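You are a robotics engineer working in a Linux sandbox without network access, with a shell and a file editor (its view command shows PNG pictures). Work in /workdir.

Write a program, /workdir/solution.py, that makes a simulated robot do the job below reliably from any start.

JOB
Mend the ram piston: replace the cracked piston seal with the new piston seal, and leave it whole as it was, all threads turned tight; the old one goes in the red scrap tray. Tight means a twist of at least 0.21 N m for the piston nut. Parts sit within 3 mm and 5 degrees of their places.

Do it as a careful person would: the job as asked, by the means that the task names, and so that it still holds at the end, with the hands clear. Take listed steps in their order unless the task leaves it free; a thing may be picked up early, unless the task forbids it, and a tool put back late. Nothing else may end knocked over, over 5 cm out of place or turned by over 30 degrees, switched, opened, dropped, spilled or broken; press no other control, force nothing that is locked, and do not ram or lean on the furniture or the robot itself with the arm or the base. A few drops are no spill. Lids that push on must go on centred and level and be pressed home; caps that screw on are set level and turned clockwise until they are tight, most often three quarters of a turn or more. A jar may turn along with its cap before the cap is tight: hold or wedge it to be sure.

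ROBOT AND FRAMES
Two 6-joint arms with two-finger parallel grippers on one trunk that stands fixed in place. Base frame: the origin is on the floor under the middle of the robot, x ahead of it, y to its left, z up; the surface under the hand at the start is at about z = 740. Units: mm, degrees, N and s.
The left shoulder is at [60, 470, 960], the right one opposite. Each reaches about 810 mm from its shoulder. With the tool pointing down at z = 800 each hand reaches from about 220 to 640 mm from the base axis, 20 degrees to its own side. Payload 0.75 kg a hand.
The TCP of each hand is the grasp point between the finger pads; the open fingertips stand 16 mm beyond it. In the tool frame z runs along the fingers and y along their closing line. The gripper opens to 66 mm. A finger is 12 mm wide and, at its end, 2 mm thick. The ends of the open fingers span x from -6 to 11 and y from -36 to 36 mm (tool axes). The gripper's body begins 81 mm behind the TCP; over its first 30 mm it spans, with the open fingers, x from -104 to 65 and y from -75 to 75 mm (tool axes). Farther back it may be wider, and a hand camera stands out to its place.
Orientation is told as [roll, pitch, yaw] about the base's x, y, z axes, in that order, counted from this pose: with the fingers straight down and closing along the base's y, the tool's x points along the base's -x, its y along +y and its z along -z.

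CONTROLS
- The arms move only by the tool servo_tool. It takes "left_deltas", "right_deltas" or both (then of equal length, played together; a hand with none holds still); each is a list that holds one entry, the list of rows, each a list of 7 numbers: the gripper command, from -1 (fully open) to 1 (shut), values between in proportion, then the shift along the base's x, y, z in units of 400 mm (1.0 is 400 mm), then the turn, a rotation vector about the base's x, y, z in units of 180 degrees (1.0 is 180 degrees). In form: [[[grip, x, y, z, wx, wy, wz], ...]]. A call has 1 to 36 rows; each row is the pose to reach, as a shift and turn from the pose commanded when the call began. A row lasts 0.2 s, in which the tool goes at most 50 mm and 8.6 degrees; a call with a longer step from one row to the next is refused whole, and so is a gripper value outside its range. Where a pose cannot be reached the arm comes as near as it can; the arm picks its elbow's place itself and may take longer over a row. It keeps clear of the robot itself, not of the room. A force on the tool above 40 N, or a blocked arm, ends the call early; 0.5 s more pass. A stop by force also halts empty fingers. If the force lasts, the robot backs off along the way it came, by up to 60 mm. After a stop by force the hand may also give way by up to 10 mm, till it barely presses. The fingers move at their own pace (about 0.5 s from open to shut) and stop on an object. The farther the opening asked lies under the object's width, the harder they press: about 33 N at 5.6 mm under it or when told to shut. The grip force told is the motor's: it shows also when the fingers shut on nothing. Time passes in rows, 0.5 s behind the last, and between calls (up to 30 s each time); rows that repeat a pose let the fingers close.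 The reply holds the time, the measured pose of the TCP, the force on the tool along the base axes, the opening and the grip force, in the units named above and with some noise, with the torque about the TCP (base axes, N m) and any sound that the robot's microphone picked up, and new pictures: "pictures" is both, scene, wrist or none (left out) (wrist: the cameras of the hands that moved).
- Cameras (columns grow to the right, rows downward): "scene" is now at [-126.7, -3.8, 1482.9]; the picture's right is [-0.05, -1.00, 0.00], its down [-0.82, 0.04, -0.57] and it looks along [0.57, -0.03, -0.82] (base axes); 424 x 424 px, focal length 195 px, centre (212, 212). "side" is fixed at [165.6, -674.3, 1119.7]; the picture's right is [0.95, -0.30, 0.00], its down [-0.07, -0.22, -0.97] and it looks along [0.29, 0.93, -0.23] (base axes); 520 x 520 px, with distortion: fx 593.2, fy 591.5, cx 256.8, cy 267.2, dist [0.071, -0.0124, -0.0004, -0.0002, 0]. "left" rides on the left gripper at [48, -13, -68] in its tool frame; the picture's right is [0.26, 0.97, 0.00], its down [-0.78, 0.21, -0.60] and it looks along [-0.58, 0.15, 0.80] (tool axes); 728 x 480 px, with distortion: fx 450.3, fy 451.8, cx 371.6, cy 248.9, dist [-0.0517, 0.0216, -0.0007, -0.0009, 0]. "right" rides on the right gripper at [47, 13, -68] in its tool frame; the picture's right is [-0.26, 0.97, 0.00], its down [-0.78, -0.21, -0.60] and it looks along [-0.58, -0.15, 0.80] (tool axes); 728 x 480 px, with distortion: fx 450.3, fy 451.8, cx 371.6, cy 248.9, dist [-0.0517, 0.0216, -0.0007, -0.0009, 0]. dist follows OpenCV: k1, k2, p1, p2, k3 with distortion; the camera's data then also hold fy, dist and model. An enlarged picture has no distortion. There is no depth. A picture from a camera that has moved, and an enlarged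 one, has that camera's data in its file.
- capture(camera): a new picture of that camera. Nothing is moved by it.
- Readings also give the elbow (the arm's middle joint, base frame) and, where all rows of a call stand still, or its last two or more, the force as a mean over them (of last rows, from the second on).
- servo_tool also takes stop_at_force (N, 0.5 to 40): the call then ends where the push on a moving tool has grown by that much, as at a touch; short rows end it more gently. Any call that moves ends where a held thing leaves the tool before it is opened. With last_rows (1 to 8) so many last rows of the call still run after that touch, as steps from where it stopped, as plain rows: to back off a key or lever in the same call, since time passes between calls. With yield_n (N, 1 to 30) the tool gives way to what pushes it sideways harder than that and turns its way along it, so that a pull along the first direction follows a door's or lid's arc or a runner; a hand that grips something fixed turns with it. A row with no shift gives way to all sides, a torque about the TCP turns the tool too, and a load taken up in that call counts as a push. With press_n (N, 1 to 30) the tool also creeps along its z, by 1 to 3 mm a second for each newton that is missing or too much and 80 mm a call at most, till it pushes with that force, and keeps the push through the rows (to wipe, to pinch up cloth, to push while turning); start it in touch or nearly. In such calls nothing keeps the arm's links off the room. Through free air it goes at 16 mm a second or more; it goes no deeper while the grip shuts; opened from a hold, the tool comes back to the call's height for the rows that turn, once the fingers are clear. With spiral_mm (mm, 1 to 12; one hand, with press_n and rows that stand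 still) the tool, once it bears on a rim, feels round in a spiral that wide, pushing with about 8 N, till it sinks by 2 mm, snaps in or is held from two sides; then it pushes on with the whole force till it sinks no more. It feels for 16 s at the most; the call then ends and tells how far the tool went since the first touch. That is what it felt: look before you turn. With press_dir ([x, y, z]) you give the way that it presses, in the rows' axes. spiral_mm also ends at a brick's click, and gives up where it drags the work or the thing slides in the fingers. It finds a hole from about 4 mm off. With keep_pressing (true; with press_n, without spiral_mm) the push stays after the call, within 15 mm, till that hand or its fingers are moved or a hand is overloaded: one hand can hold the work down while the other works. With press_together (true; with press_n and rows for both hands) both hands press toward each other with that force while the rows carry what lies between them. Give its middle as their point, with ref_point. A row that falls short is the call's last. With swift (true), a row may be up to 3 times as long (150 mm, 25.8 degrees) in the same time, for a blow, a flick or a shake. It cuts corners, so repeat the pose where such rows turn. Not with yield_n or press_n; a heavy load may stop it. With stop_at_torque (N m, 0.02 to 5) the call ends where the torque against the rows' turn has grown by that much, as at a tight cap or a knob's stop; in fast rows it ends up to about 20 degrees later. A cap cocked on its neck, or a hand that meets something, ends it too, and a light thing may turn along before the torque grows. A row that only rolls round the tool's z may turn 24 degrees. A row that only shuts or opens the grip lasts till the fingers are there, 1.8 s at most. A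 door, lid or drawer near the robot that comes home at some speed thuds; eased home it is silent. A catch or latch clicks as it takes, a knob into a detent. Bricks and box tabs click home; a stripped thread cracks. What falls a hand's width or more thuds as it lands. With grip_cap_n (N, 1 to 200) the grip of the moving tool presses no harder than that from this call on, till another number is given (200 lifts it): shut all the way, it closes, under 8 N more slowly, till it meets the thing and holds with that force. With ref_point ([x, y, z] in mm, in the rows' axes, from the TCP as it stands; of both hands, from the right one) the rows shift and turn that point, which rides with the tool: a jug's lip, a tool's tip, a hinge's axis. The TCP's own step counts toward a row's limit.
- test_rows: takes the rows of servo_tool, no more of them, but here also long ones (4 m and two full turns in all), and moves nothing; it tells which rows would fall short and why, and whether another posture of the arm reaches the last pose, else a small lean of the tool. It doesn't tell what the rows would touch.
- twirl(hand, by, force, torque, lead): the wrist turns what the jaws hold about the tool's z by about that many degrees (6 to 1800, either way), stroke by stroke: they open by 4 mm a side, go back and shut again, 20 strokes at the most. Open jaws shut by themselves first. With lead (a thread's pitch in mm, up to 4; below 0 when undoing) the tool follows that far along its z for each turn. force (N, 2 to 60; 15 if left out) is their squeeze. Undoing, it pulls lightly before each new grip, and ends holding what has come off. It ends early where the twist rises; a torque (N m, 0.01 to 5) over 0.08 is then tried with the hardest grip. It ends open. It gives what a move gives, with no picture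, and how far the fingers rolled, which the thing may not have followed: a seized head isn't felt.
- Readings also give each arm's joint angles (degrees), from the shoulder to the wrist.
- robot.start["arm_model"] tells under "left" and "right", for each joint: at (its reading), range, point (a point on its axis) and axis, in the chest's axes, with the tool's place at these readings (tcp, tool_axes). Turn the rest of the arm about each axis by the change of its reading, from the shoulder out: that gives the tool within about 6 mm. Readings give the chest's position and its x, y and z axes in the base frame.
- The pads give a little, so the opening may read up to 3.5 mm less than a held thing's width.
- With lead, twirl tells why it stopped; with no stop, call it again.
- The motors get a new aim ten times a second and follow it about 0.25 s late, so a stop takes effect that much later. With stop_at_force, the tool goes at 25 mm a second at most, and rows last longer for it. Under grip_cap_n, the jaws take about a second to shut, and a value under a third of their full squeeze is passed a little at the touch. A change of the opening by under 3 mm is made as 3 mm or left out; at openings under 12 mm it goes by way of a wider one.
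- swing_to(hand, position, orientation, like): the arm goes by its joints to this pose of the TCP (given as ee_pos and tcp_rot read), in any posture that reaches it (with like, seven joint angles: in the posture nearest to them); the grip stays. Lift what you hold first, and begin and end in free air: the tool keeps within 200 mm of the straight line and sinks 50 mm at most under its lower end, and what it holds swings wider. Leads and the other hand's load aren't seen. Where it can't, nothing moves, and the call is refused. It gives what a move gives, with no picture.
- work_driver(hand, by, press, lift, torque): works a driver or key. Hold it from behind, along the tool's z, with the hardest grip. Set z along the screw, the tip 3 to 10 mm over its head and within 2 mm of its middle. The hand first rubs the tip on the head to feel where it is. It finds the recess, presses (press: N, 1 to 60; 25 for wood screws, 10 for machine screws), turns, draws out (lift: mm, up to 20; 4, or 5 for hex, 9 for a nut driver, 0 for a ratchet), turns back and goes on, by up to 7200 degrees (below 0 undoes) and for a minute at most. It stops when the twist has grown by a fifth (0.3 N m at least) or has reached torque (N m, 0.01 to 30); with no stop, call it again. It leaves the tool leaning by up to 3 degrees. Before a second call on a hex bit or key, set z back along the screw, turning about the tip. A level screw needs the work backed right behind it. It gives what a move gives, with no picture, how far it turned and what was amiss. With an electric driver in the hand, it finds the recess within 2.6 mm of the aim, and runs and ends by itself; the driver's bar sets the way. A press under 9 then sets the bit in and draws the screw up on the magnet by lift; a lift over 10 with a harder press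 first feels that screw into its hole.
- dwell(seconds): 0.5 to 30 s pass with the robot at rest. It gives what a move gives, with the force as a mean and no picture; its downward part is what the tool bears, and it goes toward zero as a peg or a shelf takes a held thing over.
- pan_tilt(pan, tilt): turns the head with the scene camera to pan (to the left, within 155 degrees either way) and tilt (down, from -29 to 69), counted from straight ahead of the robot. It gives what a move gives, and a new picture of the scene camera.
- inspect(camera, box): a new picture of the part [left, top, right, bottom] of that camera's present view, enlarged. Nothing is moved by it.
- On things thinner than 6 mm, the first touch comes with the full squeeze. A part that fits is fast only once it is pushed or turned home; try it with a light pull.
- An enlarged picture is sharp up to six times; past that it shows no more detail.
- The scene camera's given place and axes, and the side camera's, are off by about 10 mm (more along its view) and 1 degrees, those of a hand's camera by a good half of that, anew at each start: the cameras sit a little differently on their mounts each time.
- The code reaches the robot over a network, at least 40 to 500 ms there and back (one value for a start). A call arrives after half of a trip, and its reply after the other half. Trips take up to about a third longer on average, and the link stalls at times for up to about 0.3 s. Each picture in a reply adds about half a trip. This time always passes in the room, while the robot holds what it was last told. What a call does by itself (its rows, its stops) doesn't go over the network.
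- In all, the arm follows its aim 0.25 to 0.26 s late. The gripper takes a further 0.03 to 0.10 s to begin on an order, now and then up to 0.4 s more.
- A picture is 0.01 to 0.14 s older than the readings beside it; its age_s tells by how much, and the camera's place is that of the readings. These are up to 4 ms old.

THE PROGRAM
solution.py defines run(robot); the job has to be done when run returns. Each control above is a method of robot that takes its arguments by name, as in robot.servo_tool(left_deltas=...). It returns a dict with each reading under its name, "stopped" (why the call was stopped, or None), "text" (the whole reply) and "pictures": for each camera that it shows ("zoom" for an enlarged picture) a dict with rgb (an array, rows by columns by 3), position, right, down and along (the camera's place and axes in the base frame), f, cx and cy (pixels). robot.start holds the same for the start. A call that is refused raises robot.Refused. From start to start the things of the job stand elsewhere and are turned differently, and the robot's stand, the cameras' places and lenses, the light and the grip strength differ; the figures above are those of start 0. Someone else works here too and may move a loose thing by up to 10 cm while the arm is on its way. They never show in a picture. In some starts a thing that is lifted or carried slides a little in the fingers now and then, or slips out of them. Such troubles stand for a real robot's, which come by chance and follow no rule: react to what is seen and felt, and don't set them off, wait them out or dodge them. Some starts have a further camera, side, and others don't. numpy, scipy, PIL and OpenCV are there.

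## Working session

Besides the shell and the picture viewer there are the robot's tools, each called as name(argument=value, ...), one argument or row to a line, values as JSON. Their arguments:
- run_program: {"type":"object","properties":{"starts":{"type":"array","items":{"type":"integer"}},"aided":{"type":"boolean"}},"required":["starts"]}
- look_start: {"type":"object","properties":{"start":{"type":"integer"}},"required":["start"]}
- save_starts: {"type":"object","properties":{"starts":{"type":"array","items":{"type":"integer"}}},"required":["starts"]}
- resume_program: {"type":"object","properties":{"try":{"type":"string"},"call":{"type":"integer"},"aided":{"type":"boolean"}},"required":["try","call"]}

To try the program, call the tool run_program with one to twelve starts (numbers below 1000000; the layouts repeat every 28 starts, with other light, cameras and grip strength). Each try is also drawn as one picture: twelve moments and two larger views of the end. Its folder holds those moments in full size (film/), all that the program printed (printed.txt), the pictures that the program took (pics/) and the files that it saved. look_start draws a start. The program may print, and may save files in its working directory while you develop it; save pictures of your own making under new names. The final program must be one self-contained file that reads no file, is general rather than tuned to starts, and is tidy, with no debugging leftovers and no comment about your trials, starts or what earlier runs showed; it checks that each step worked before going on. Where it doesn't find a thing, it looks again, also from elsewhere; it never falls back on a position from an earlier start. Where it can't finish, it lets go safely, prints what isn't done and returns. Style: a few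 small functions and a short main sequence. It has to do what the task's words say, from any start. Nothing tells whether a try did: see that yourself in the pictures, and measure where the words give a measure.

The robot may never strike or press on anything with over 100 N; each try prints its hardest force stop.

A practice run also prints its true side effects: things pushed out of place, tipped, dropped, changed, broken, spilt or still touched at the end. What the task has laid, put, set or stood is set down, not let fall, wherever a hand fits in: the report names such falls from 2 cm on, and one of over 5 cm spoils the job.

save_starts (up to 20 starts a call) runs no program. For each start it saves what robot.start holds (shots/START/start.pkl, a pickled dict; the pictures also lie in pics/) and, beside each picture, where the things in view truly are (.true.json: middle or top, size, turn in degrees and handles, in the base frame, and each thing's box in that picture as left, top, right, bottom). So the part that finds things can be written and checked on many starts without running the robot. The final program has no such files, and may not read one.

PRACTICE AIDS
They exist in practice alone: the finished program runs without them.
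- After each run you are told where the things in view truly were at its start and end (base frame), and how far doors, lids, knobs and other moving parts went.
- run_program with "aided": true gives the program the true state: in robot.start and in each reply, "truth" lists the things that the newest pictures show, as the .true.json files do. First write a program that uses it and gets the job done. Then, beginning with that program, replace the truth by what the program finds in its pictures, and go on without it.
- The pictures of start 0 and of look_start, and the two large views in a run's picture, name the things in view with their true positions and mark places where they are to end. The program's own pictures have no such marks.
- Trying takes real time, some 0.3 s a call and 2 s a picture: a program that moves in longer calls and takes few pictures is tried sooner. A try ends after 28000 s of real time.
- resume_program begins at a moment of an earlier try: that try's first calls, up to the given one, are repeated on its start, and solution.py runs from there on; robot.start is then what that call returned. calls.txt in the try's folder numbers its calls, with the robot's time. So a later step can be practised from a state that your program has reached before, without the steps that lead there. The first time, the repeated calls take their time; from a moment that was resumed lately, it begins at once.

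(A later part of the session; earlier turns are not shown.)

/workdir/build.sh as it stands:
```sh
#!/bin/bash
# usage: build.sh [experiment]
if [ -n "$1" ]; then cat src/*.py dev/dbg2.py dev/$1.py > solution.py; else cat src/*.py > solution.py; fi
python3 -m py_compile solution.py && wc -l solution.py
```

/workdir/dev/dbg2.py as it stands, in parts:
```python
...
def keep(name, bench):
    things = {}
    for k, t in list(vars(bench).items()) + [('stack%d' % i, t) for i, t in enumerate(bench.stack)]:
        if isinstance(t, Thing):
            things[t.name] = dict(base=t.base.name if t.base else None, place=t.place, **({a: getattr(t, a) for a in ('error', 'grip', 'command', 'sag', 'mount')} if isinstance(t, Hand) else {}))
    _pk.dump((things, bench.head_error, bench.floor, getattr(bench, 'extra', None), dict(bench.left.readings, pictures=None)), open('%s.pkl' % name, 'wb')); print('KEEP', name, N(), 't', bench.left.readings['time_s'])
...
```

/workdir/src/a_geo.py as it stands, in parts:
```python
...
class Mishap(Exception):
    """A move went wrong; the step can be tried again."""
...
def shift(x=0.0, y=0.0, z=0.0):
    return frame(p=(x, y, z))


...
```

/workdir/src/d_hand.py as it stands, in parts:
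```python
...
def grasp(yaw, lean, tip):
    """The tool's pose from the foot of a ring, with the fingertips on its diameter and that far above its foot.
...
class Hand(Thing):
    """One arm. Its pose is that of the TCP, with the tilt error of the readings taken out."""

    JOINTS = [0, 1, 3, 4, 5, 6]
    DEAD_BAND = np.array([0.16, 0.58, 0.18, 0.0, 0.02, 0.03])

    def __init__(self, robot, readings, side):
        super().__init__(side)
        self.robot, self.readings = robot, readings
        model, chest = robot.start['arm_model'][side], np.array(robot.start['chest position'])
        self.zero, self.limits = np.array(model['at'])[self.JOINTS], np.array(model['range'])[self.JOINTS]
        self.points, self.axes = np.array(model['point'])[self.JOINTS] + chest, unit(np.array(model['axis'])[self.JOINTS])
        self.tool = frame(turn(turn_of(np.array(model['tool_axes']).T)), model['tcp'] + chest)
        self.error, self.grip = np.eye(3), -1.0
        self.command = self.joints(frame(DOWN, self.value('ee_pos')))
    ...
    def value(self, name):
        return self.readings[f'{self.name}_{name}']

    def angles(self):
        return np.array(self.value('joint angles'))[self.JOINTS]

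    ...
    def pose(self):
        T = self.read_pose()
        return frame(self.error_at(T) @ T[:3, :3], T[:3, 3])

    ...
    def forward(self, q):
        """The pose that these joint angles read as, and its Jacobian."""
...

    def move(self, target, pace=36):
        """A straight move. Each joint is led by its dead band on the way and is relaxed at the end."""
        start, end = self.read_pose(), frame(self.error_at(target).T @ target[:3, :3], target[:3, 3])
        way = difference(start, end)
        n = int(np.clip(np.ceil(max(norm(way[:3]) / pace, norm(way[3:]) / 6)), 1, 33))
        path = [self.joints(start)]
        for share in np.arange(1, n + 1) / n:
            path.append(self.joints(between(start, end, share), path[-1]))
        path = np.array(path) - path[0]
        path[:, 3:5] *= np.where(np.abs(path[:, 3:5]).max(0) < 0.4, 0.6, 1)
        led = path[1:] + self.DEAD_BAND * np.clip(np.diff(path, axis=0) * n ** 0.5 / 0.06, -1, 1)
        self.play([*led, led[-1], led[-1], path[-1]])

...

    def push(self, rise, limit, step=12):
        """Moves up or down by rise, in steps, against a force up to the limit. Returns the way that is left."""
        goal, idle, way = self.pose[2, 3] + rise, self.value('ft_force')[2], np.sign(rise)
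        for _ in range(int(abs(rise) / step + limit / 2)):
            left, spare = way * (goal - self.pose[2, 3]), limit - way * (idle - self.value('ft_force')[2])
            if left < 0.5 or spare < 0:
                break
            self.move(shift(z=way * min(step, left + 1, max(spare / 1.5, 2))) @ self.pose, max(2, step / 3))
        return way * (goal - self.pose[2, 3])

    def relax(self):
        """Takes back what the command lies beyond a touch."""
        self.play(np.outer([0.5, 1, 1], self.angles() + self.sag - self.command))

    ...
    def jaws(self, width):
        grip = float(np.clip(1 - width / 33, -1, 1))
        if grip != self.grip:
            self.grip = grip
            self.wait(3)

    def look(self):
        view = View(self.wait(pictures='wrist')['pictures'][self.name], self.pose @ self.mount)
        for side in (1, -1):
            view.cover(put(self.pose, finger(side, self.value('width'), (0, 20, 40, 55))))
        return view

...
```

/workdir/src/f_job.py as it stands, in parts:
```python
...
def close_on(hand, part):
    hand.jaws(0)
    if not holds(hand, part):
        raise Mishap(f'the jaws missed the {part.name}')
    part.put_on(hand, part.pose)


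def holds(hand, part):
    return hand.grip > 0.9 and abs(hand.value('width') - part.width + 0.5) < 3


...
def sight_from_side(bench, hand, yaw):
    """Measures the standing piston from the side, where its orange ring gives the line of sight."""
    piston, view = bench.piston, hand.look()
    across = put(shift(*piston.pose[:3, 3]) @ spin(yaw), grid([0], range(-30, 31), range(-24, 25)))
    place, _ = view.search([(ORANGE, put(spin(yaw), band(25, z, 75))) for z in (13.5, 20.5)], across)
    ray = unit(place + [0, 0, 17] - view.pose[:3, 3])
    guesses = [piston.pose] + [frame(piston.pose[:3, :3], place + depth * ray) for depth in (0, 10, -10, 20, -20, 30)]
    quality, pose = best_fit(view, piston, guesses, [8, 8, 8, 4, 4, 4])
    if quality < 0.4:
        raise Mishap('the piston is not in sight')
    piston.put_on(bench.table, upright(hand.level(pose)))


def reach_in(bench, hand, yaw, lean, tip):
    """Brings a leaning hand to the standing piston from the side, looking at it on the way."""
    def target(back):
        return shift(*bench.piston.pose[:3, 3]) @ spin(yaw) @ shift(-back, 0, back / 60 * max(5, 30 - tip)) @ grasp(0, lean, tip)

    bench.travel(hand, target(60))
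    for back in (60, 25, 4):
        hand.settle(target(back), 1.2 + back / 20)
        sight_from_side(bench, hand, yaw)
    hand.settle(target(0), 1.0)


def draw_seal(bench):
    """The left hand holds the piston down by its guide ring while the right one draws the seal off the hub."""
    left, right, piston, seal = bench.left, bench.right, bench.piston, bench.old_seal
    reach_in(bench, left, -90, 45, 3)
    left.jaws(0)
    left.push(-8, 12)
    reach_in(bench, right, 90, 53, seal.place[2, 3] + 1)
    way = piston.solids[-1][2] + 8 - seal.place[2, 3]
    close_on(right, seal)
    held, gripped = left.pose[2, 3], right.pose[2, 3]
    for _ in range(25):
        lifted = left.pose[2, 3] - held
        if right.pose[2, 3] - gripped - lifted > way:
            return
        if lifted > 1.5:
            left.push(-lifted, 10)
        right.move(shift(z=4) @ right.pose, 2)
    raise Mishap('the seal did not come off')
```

```bash
cd /workdir; python3 - <<'E'
p='src/d_hand.py'; s=open(p).read()
s=s.replace("""    DEAD_BAND = np.array([0.16, 0.58, 0.18, 0.0, 0.02, 0.03])
""","""    DEAD_BAND = np.array([0.16, 0.58, 0.18, 0.0, 0.02, 0.03])
    COMPLIANCE = np.array([0.29, 0.3, 0.2, 0.8, 0.5, 2.0])
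""")
s=s.replace("def move(self, target, pace=36):","def move(self, target, pace=36, extra=0.0):")
s=s.replace("""        path[:, 3:5] *= np.where(np.abs(path[:, 3:5]).max(0) < 0.4, 0.6, 1)
""","""        path[:, 3:5] *= np.where(np.abs(path[:, 3:5]).max(0) < 0.4, 0.6, 1)
        path[1:] += extra
""")
old=s[s.index('    def push(self'):s.index('    def relax')]
new='''    def push(self, rise, limit, step=12, give_up=None):
        """Moves up or down by rise, in steps, against a force up to the limit. Returns the way that is left.

        Where a step falls short, the command is reshaped so that the soft joints make a vertical force of it.
        """
        goal, idle, way, short = self.pose[2, 3] + rise, self.value('ft_force')[2], np.sign(rise), 0.0
        for _ in range(int(abs(rise) / step + limit)):
            left, spare = way * (goal - self.pose[2, 3]), limit - way * (idle - self.value('ft_force')[2])
            if left < 0.5 or spare < 0:
                break
            jacobian = self.forward(self.angles())[1]
            forcing, moving = self.COMPLIANCE * jacobian[2], np.linalg.solve(jacobian, np.eye(6)[2])
            target = shift(z=way * min(step, left + 1, max(spare / 1.5, 2))) @ self.pose
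            self.move(target, max(2, step / 3), short * (forcing / (jacobian[2] @ forcing) - moving))
            short = target[2, 3] - self.pose[2, 3]
        return way * (goal - self.pose[2, 3])

'''.replace(", give_up=None","")
s=s.replace(old,new)
open(p,'w').write(s)
p='src/f_job.py'; s=open(p).read()
s=s.replace("shift(-back, 0, back / 60 * max(5, 30 - tip)) @ grasp(0, lean, tip)","shift(past - back, 0, back / 80 * max(20, 33 - tip)) @ grasp(0, lean, tip)")
s=s.replace("def reach_in(bench, hand, yaw, lean, tip):","def reach_in(bench, hand, yaw, lean, tip, past):").replace("target(60)","target(80)").replace("(60, 25, 4)","(80, 30, 6)")
s=s.replace("range(-30, 31), range(-24, 25)","range(-50, 51), range(-36, 37)").replace("(0, 10, -10, 20, -20, 30)","(0, 10, -10, 20, -20, 30, -30)")
old=s[s.index('    reach_in(bench, left'):]
new='''    reach_in(bench, left, -90, 45, 3, 0)
    left.jaws(0)
    left.push(-10, 20, 5)
    reach_in(bench, right, 90, 53, seal.place[2, 3] + 1, 2.5)
    way = piston.solids[-1][2] + 10 - seal.place[2, 3]
    close_on(right, seal)
    keep('gripped', bench); bench.robot.inspect(camera='scene', box=[236, 224, 296, 284]); left.look(); right.look()
    if right.push(way, 30, 5) > 3 or not holds(right, seal):
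        raise Mishap('the seal did not come off')

'''
s=s.replace(old,new)
open(p,'w').write(s)
E
./build.sh x2
```

```text
972 solution.py
```

resume_program(
  try="018_start0",
  call=292,
  aided=true,
)

```text
start 0: the program crashed; ended at 589 s after 52 calls; force stops 0; side effects: rp piston is still touched; rp guide0 is still touched; rp worn is still touched; picture: runs/021_start0/film.png
truly, at the start (base frame, mm): piston body middle [460.0, 180.0, 854.0], turned -90.0 degrees; guide ring middle [460.0, 180.0, 842.0], turned -90.0 degrees; back-up ring middle [460.0, 180.0, 850.0], turned -90.0 degrees; new piston seal middle [544.0, 334.0, 746.0], turned -79.0 degrees; back-up ring middle [460.0, 180.0, 869.0], turned -90.0 degrees; guide ring middle [460.0, 180.0, 878.0], turned -90.0 degrees; piston end plate middle [460.0, 180.0, 888.0], turned -90.0 degrees; thrust washer middle [460.0, 180.0, 898.0], turned -90.0 degrees; piston nut middle [460.0, 180.0, 909.0], turned -90.0 degrees; cracked piston seal middle [460.0, 180.0, 860.0], turned -90.0 degrees; scrap top [460.0, -105.0, 744.0], turned -90.0 degrees; red scrap tray middle [460.0, -105.0, 757.0], turned -90.0 degrees
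truly, at the end (base frame, mm): piston body middle [310.0, 9.0, 770.0], turned -88.0 degrees; guide ring middle [310.0, 8.0, 758.0], turned -87.0 degrees; back-up ring middle [310.0, 8.0, 767.0], turned -87.0 degrees; new piston seal middle [544.0, 334.0, 746.0], turned -79.0 degrees; back-up ring middle [295.0, 162.0, 743.0], turned -88.0 degrees; guide ring middle [296.0, 244.0, 745.0], turned -88.0 degrees; piston end plate middle [299.0, 323.0, 746.0], turned -96.0 degrees; thrust washer middle [378.0, 326.0, 744.0], turned -92.0 degrees; piston nut middle [459.0, 327.0, 747.0], turned -150.0 degrees; cracked piston seal middle [310.0, 11.0, 787.0], turned -88.0 degrees; scrap top [460.0, -105.0, 744.0], turned -90.0 degrees; red scrap tray middle [460.0, -105.0, 757.0], turned -90.0 degrees
5 -41.7  83.3] F [-0.2, 0.5, -0.1] Tz -0.04 w 66.0
    #29 r settle(2) miss [-0.1 -0.1 -0.1 -0.3  0.3 -0.3] [290.1   5.  780. ] [ 41.5 -41.7  83.3] F [-0.2, 0.5, -0.1] Tz -0.04 w 66.0
    #30 r jaws(1) 0.0 [290.1   5.1 780.3] [ 41.6 -41.5  83.3] F [-0.2, -0.7, -0.2] Tz 0.01 w 49.2
KEEP gripped #30 t 555.0
    #34 r move(1) [290.2   4.8 780.5] [ 41.3 -41.1  83.1] F [2.4, 5.0, -5.5] Tz -0.02 w 49.2
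    #35 r move(1) [290.    5.1 780.6] [ 41.2 -41.2  82.8] F [3.1, 6.2, -11.0] Tz -0.1 w 49.2
    #36 r move(1) [289.8   4.6 780.8] [ 41.3 -41.   83. ] F [3.5, 5.2, -10.4] Tz -0.08 w 49.2
    #37 r move(1) [289.9   4.5 781.2] [ 41.3 -41.3  83.3] F [2.5, 3.2, -12.7] Tz -0.13 w 49.2
    #38 r move(1) [289.7   4.5 781.5] [ 41.4 -41.2  82.9] F [4.3, 6.9, -16.9] Tz -0.03 w 49.2
    #39 r move(1) [289.7   4.3 782.2] [ 41.6 -41.2  83. ] F [4.3, 2.6, -17.1] Tz -0.15 w 49.2
    #40 r move(1) [289.6   4.6 783.4] [ 41.9 -41.2  82.7] F [2.4, 1.7, -19.1] Tz -0.09 w 49.2
    #41 r move(1) [289.7   4.7 783.9] [ 41.9 -41.2  82.7] F [2.3, 2.0, -22.5] Tz -0.08 w 49.2
    #42 r move(1) [290.4   5.7 785.5] [ 42.1 -41.6  82.7] F [3.3, 2.8, -22.8] Tz -0.14 w 49.2
    #43 r move(1) [290.3   5.7 786. ] [ 42.3 -41.3  82.4] F [5.3, 4.2, -26.3] Tz 0.03 w 49.2
    #44 r move(1) [290.2   5.6 786.9] [ 42.7 -41.4  82.2] F [3.8, 3.5, -25.6] Tz -0.18 w 49.2
    #45 r move(1) [290.7   6.4 788.4] [ 42.8 -41.6  82.1] F [5.4, 3.6, -27.4] Tz -0.19 w 49.2
    #46 r move(1) [291.1   6.9 789.2] [ 42.9 -41.8  82.1] F [4.5, 4.8, -27.6] Tz -0.16 w 49.2
    #47 r move(1) [291.5   7.2 789.8] [ 42.9 -41.9  81.9] F [5.7, 4.3, -28.4] Tz -0.09 w 49.2
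    #48 r move(1) [291.5   7.2 790.3] [ 43.1 -41.9  81.9] F [4.7, 4.7, -29.0] Tz -0.18 w 49.2
    #49 r move(1) [291.6   7.3 790.7] [ 43.2 -41.8  81.8] F [5.9, 3.4, -30.6] Tz 0.04 w 49.2
    #49 r push(16) 38.5 -> 28.1 [291.6   7.3 790.7] [ 43.2 -41.8  81.8] F [5.9, 3.4, -30.6] Tz 0.04 w 49.2
      truth [('piston bo', [310.0, 9.0, 770.0], 3), ('cracked p', [310.0, 11.0, 787.0], 2)]
KEEP drawn #51 t 588.1
Traceback (most recent call last):
  File "solution.py", line 969, in run
    try: draw_seal(b)
         ~~~~~~~~~^^^
  File "solution.py", line 890, in draw_seal
    raise Mishap('the seal did not come off')
<run_path>.Mishap: the seal did not come off
```

```bash
cd /workdir && ls && wc -l src/*.py && cat src/a_geo.py src/b_things.py src/c_vision.py
```

```text
__pycache__
an1.py
an2.py
build.sh
cal1.pkl
cal1.py
cal2.pkl
cal2.py
cal3.py
dev
m1.py
m2.py
m3.py
m4.py
mm.py
mont.py
off.py
pics
runs
shots
solution.py
src
start0
tab.py
util.py
  161 src/a_geo.py
   95 src/b_things.py
  121 src/c_vision.py
  218 src/d_hand.py
  149 src/e_bench.py
  147 src/f_job.py
  891 total
"""Replaces the cracked seal of the ram piston.

The left hand takes the stack off the rod and lays it out on the mat. It holds the piston down while the right hand
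draws the seal off the hub and scraps it, then builds the stack up again with the new seal and tightens the nut.
Lengths are in mm, angles in degrees, and poses are 4 x 4 matrices in the base frame.
"""
import cv2
import numpy as np
from numpy.linalg import inv, norm
from scipy.spatial.transform import Rotation


class Mishap(Exception):
    """A move went wrong; the step can be tried again."""


class Unfinished(Exception):
    """A step of the job can't be done."""


# ---------------------------------------------------------------- geometry

DOWN = np.diag([-1.0, 1.0, -1.0])


def turn(vector):
    return Rotation.from_rotvec(vector, degrees=True).as_matrix()


def turn_of(R):
    return Rotation.from_matrix(R).as_rotvec(degrees=True)


def frame(R=np.eye(3), p=(0, 0, 0)):
    T = np.eye(4)
    T[:3, :3], T[:3, 3] = R, p
    return T


def shift(x=0.0, y=0.0, z=0.0):
    return frame(p=(x, y, z))


def spin(angle):
    return frame(turn([0, 0, angle]))


def twist(x):
    return frame(turn(x[3:]), x[:3])


def put(T, points):
    return np.asarray(points, float) @ T[:3, :3].T + T[:3, 3]


def unit(v):
    return v / (norm(v, axis=-1, keepdims=True) + 1e-9)


def heading(v):
    return np.degrees(np.arctan2(v[1], v[0]))


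def upright(T):
    return shift(*T[:3, 3]) @ spin(heading(T[:3, 0]))


def tilt_of(T):
    return np.degrees(np.arccos(min(1.0, abs(T[2, 2]))))


def difference(A, B):
    """The shift and the rotation vector that lead from pose A to pose B."""
    return np.r_[B[:3, 3] - A[:3, 3], turn_of(B[:3, :3] @ A[:3, :3].T)]


def between(A, B, share):
    way = difference(A, B) * share
    return frame(turn(way[3:]) @ A[:3, :3], A[:3, 3] + way[:3])


def grid(*axes):
    return np.stack(np.meshgrid(*axes, indexing='ij'), -1).reshape(-1, len(axes)).astype(float)


def polygon(radius, sides=48):
    angles = np.arange(sides) * 2 * np.pi / sides
    return radius * np.c_[np.cos(angles), np.sin(angles)]


def rectangle(a, b):
    return np.array([[a, b], [-a, b], [-a, -b], [a, -b]], float)


def at_height(outline, z):
    return np.c_[outline, np.full(len(outline), z)]


# A solid is an upright prism: (outline, foot, top).

def moved(solids, T):
    return [(outline @ T[:2, :2].T + T[:2, 3], foot + T[2, 3], top + T[2, 3]) for outline, foot, top in solids]


def corners(solids):
    return np.vstack([at_height(outline, z) for outline, *ends in solids for z in ends])


def depths(points, solid):
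    """How far the points lie under each face of a solid."""
    outline, foot, top = solid
    sides = unit((np.roll(outline, -1, 0) - outline)[:, ::-1] * [1, -1])
    return np.c_[(sides * outline).sum(1) - points[:, :2] @ sides.T, top - points[:, 2], points[:, 2] - foot]


def gap(points, solids):
    return min(-depths(points, solid).min(1).max() for solid in solids)


def hidden(points, eye, solids):
    """Which points lie behind one of the solids, seen from the eye."""
    result = np.zeros(len(points), bool)
    for solid in solids:
        depth = depths(points, solid) - 0.15
        rate = depth - depths(eye[None], solid) + 0.15 + 1e-9
        enter = np.where(rate < 0, depth / rate, 0).max(1).clip(0)
        result |= enter < np.where(rate > 0, depth / rate, 1).min(1).clip(None, 1)
    return result


# An array of edges has a row for each point: the point, then its tangent.

def rim(outline, z):
    if len(outline) > 6:
        return np.c_[at_height(outline, z), at_height(unit(outline[:, ::-1] * [-1, 1]), 0)]
    sides, shares = np.roll(outline, -1, 0) - outline, np.linspace(0.08, 0.92, 24 if len(outline) == 4 else 7)
    points = (outline[:, None] + shares[:, None] * sides[:, None]).reshape(-1, 2)
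    return np.c_[at_height(points, z), at_height(np.repeat(unit(sides), len(shares), 0), 0)]


def facing(edges, eye):
    return ((eye[:2] - edges[:, :2]) * edges[:, 4:2:-1] * [1, -1]).sum(1) > 0


def outline_edges(solid, eye):
    """The edges of a solid that stand out when it is seen from the eye."""
    outline, foot, top = solid
    upper, lower = rim(outline, top), rim(outline, foot)
    bearing = outline @ [-eye[1], eye[0]] / ((eye[:2] - outline) @ eye[:2])
    flanks = [[*outline[i], z, 0, 0, 1] for i in (bearing.argmin(), bearing.argmax())
              for z in np.arange(foot + 1.5, top - 1, 2.5)]
    return np.vstack([upper[(facing(upper, eye) != (eye[2] > top)) | (len(outline) <= 6)],
                      lower[facing(lower, eye) != (eye[2] < foot)], *flanks])


def bore_edges(radius, foot, top, eye):
    """The near edge of a bore's mouth, and what shows of its far end."""
    mouth, end = rim(polygon(radius), top), rim(polygon(radius), foot)
    sight = end[:, :2] + (eye[:2] - end[:, :2]) * (top - foot) / (eye[2] - foot)
    return np.r_[mouth[facing(mouth, eye)], end[norm(sight, axis=1) < radius - 0.2]]


# ---------------------------------------------------------------- the things of the job

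# Tones are (brightness, red over green, blue over green) in log units, counted from the mat's.
MAT, RED, BLUE, ORANGE = (0, 0, 0), (-0.65, 2.55, 0.1), (-0.1, -0.6, 1.25), (-0.2, 1.4, -0.75)
BRASS, WHITE, STEEL, BLACK = (-0.2, 0.5, -0.7), (0.55, 0.35, 0.25), (0.2, 0.3, 0.35), (-0.8, 0.3, 0.4)

TABLE_HEIGHT = 740
ROD_TOP, HUB_TOP = 173.5, 142.5
ROD_BORE, HUB_BORE = 10.4, 17.35
NUT_HOME, NUT_LEAD, NUT_TORQUE = 162.5, 1.5, 0.5


class Thing:
    """A rigid thing whose place is told from the thing (or hand) that carries it.

    marks pairs tones with the points that show them. seat is the height of its foot on the ram, and tip the
    height of the fingertips over its foot when it is gripped, with the jaws that width apart.
    """

    def __init__(self, name, solids=(), marks=(), bore=0.0, seat=0.0, width=0.0, tip=2.0):
        self.name, self.solids, self.marks, self.bore = name, list(solids), list(marks), bore
        self.seat, self.width, self.tip = seat, width, tip
        self.base, self.place, self.load = None, np.eye(4), []

    @property
    def pose(self):
        return self.base.pose @ self.place if self.base else self.place

    def put_on(self, base, pose):
        if self.base:
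            self.base.load.remove(self)
        base.load.append(self)
        self.base, self.place = base, inv(base.pose) @ pose

    def shape(self, without=None):
        """Its solids, with those of all that it carries."""
        return self.solids + [solid for thing in self.load if thing is not without
                              for solid in moved(thing.shape(without), thing.place)]

    def edges(self):
        """A function that gives the edges that are seen from an eye point."""
        solids = self.shape()
        screens = moved(self.base.shape(without=self), inv(upright(self.place))) if self.base else []
        screens = [solid for solid in screens if norm(solid[0].mean(0)) < 160]

        def seen_from(eye):
            edges = np.vstack([outline_edges(solid, eye) for solid in solids])
            edges = edges[~hidden(edges[:, :3], eye, solids)]
            if self.bore and eye[2] > self.solids[-1][2] + 20:
                edges = np.r_[edges, bore_edges(self.bore, self.solids[0][1] + 0.3, self.solids[-1][2] - 0.3, eye)]
            return edges[~hidden(edges[:, :3], eye, screens)]

        return seen_from


def disc(radius, foot, top, sides=48):
    """A turned part as a solid, without its chamfers."""
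    chamfer = 0.5 if sides > 6 else 0.2
    return polygon(radius, sides), foot + chamfer, top - chamfer


def circle(radius, z):
    return at_height(polygon(radius, 16), z)


def band(radius, z, half_angle=45):
    """Points on the side of a ring that is turned to the robot."""
    angles = np.radians(np.linspace(-half_angle, half_angle, 11))
    return at_height(-radius * np.c_[np.cos(angles), np.sin(angles)], z)


def ring(name, tone, radius, height, bore, seat, sides=48):
    face = radius * np.cos(np.pi / sides)
    marks = [(tone, circle((face + bore) / 2, height)), (MAT, circle(radius + height + 4, 0))]
    return Thing(name, [disc(radius, 0, height, sides)], marks, bore, seat, 2 * face - 1)


def make_ram():
    solids = [(rectangle(52, 62), 0, 7.5), (rectangle(27.1, 38.1), 10.5, 43.3), disc(15, 43, 85), disc(10, 84, ROD_TOP)]
    marks = [(ORANGE, band(25, 101.5)), (ORANGE, band(25, 137.5)), (BRASS, circle(13, 176.5)), (MAT, band(95, 0))]
    return Thing('ram', solids, marks)


def make_piston():
    """The piston body with the guide ring and the back-up ring that stay on it."""
    solids = [disc(24, 0, 12), disc(25, 12, 22), disc(24.5, 22, 29), disc(17, 28.5, 58)]
    marks = [(ORANGE, band(25, 17)), (WHITE, band(24.5, 25.5)), (STEEL, circle(13.5, 58)), (MAT, band(36, 0))]
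    return Thing('piston body', solids, marks, ROD_BORE, seat=84.5, width=33, tip=44)


def make_tray():
    marks = [(RED, np.r_[rim(rectangle(53, 68), 35)[::6, :3], circle(20, 4)]), (MAT, circle(115, 0))]
    return Thing('scrap tray', [(rectangle(55, 70), 0, 35)], marks)


# ---------------------------------------------------------------- pictures

MAT_POINTS = grid(np.arange(240, 660, 4), np.arange(-300, 640, 4), [TABLE_HEIGHT])


class View:
    """A picture, with the pose of its camera and the part of it that nothing in the hand covers."""

    def __init__(self, picture, pose=None):
        self.rgb = picture['rgb']
        self.size = np.array(self.rgb.shape[1::-1])
        axes = np.array([picture['right'], picture['down'], picture['along']]).T
        self.pose = frame(turn(turn_of(axes)), picture['position']) if pose is None else pose
        self.focal = np.array([picture['f'], picture.get('fy', picture['f'])])
        self.centre = np.array([picture['cx'], picture['cy']]) - 0.5
        self.dist = np.array(picture.get('dist', np.zeros(5)), float)
        r, g, b = np.log(cv2.GaussianBlur(self.rgb.astype(np.float32), (0, 0), 0.7) + 14).transpose(2, 0, 1)
        self.tones = np.dstack([(r + g + b) / 3, 2 * (r - g), 2 * (b - g)])
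        self.free = np.ones(self.rgb.shape[:2], np.float32)

    def project(self, points):
        """Pixels of points that are given in the camera's axes."""
        x, y = np.moveaxis(points[..., :2] / np.maximum(points[..., 2:], 1), -1, 0)
        k1, k2, p1, p2, k3 = self.dist
        r = np.minimum(x * x + y * y, 2)
        gain = 1 + r * (k1 + r * (k2 + r * k3))
        return np.stack([x * gain + 2 * p1 * x * y + p2 * (r + 2 * x * x),
                         y * gain + 2 * p2 * x * y + p1 * (r + 2 * y * y)], -1) * self.focal + self.centre

    def pixels(self, points):
        return self.project(put(inv(self.pose), points))

    def sample(self, image, pixels):
        """Values of an image at an array (m, n, 2) of pixels; zero outside it."""
        return cv2.remap(image, pixels.astype(np.float32), None, cv2.INTER_LINEAR)

    def sees(self, pixels):
        inside = ((pixels > 3) & (pixels < self.size - 4)).all(-1)
        return inside & (self.sample(self.free, pixels[None])[0] > 0.5)

    def cover(self, points):
        """Leaves out the part of the picture that lies behind these points."""
        hull = cv2.convexHull(self.pixels(points).clip(-3000, 3000).astype(np.int32))
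        cv2.fillConvexPoly(self.free, hull, 0)
        cv2.polylines(self.free, [hull], True, 0, 7)

    def likeness(self, tone):
        """For each pixel, from 0 to 1, how much it looks like the tone."""
        tones = self.tones[::4, ::4].reshape(-1, 3)
        green = tones[(tones[:, 1] < -0.08) & (tones[:, 2] < -0.12) & (tones[:, 1:].sum(1) < -0.45)]
        mat = np.median(green if len(green) else tones, 0)
        spread = 0.13 + 0.27 * norm(tone[1:])
        return np.exp(-np.square((self.tones - mat - tone) / [0.55, spread, spread]).sum(2)).astype(np.float32)

    def search(self, marks, places):
        """The place at which the marks match the picture best, and how well they do, from 0 to 1."""
        score = np.ones(len(places))
        for tone, points in marks:
            pixels = self.pixels(places[:, None] + points)
            free = self.sample(self.free, pixels)
            score *= (self.sample(self.likeness(tone), pixels) * free).sum(1) / free.sum(1).clip(len(points) / 2)
        return places[score.argmax()], score.max() ** (1 / len(marks))

    def find_edges(self, points, tangents, reach):
        """For model edge points in camera axes: the nearby picture edges, their normals and weights."""
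        at = self.project(points)
        along = unit(self.project(points + 0.2 * tangents) - at)
        normal = along[:, ::-1] * [-1, 1]
        s = np.arange(-reach - 1.5, reach + 1.6, 0.5)
        line = at[:, None] + s[:, None] * normal[:, None]
        tones = sum(self.sample(self.tones, (line + k * along[:, None]).clip(0, self.size - 1.01))
                    for k in (-1.5, 0, 1.5)) / 3
        step, s = norm(tones[:, 4:] - tones[:, :-4], axis=2), s[3:-3]
        before, mid, after = step[:, :-2], step[:, 1:-1], step[:, 2:]
        score = ((mid >= before) & (mid > after)) * mid / (mid + 0.25) * np.exp(-(s / reach) ** 2)
        best = np.arange(len(at)), score.argmax(1)
        fine = 0.25 * (before - after)[best] / np.minimum((before + after - 2 * mid)[best], -1e-6)
        weight = (score[best] > 0) * np.clip((mid[best] - 0.04) / 0.15, 0, 1)
        return at + (s[best[1]] + fine.clip(-0.5, 0.5))[:, None] * normal, normal, weight


def fit(sights, prior, spread, start=None):
    """Refines the pose of a thing on the edges in its pictures.

    sights holds pairs of a view and a function that gives the thing's edges as seen from an eye point.
    spread is how far the pose may be off the prior, along and about the thing's axes.
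    Returns the share of edge points that were found in place, and the pose.
    """
    pose, stiffness = prior if start is None else start, np.diag(1 / np.square(spread))
    for reach in (14, 10, 8, 6, 4, 3, 2, 2):
        misses, slopes, weights = [], [], []
        for view, seen_from in sights:
            to_camera = inv(view.pose) @ pose
            edges = seen_from(inv(to_camera)[:3, 3])
            if len(edges):
                edges = edges[view.sees(view.project(put(to_camera, edges[:, :3])))]
            if len(edges) < 20:
                return 0.0, pose
            at, normal, weight = view.find_edges(put(to_camera, edges[:, :3]), edges[:, 3:] @ to_camera[:3, :3].T, reach)
            miss, *nudged = [((view.project(put(to_camera @ twist(x), edges[:, :3])) - at) * normal).sum(1)
                             for x in np.r_[np.zeros((1, 6)), np.eye(6) / 100]]
            misses.append(miss), slopes.append((nudged - miss).T * 100), weights.append(weight)
        miss, slope, weight = map(np.concatenate, (misses, slopes, weights))
        x, off = np.zeros(6), difference(np.eye(4), inv(prior) @ pose)
        for _ in range(12):
            trust = slope.T * weight / (1 + ((miss + slope @ x) * 4 / reach) ** 2) / max(reach, 3)
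            x = -np.linalg.solve(trust @ slope + stiffness, trust @ miss + stiffness @ off)
        pose = pose @ twist(x)
    return float(np.mean((np.abs(miss + slope @ x) < 1) & (weight > 0.2))), pose


def best_fit(view, thing, guesses, spread):
    """The best of the fits that begin at these poses; a very good one ends the search."""
    best, edges = (0.0, guesses[0]), thing.edges()
    for guess in guesses:
        best = max(best, fit([(view, edges)], guess, spread), key=lambda result: result[0])
        if best[0] > 0.8:
            break
    return best
```

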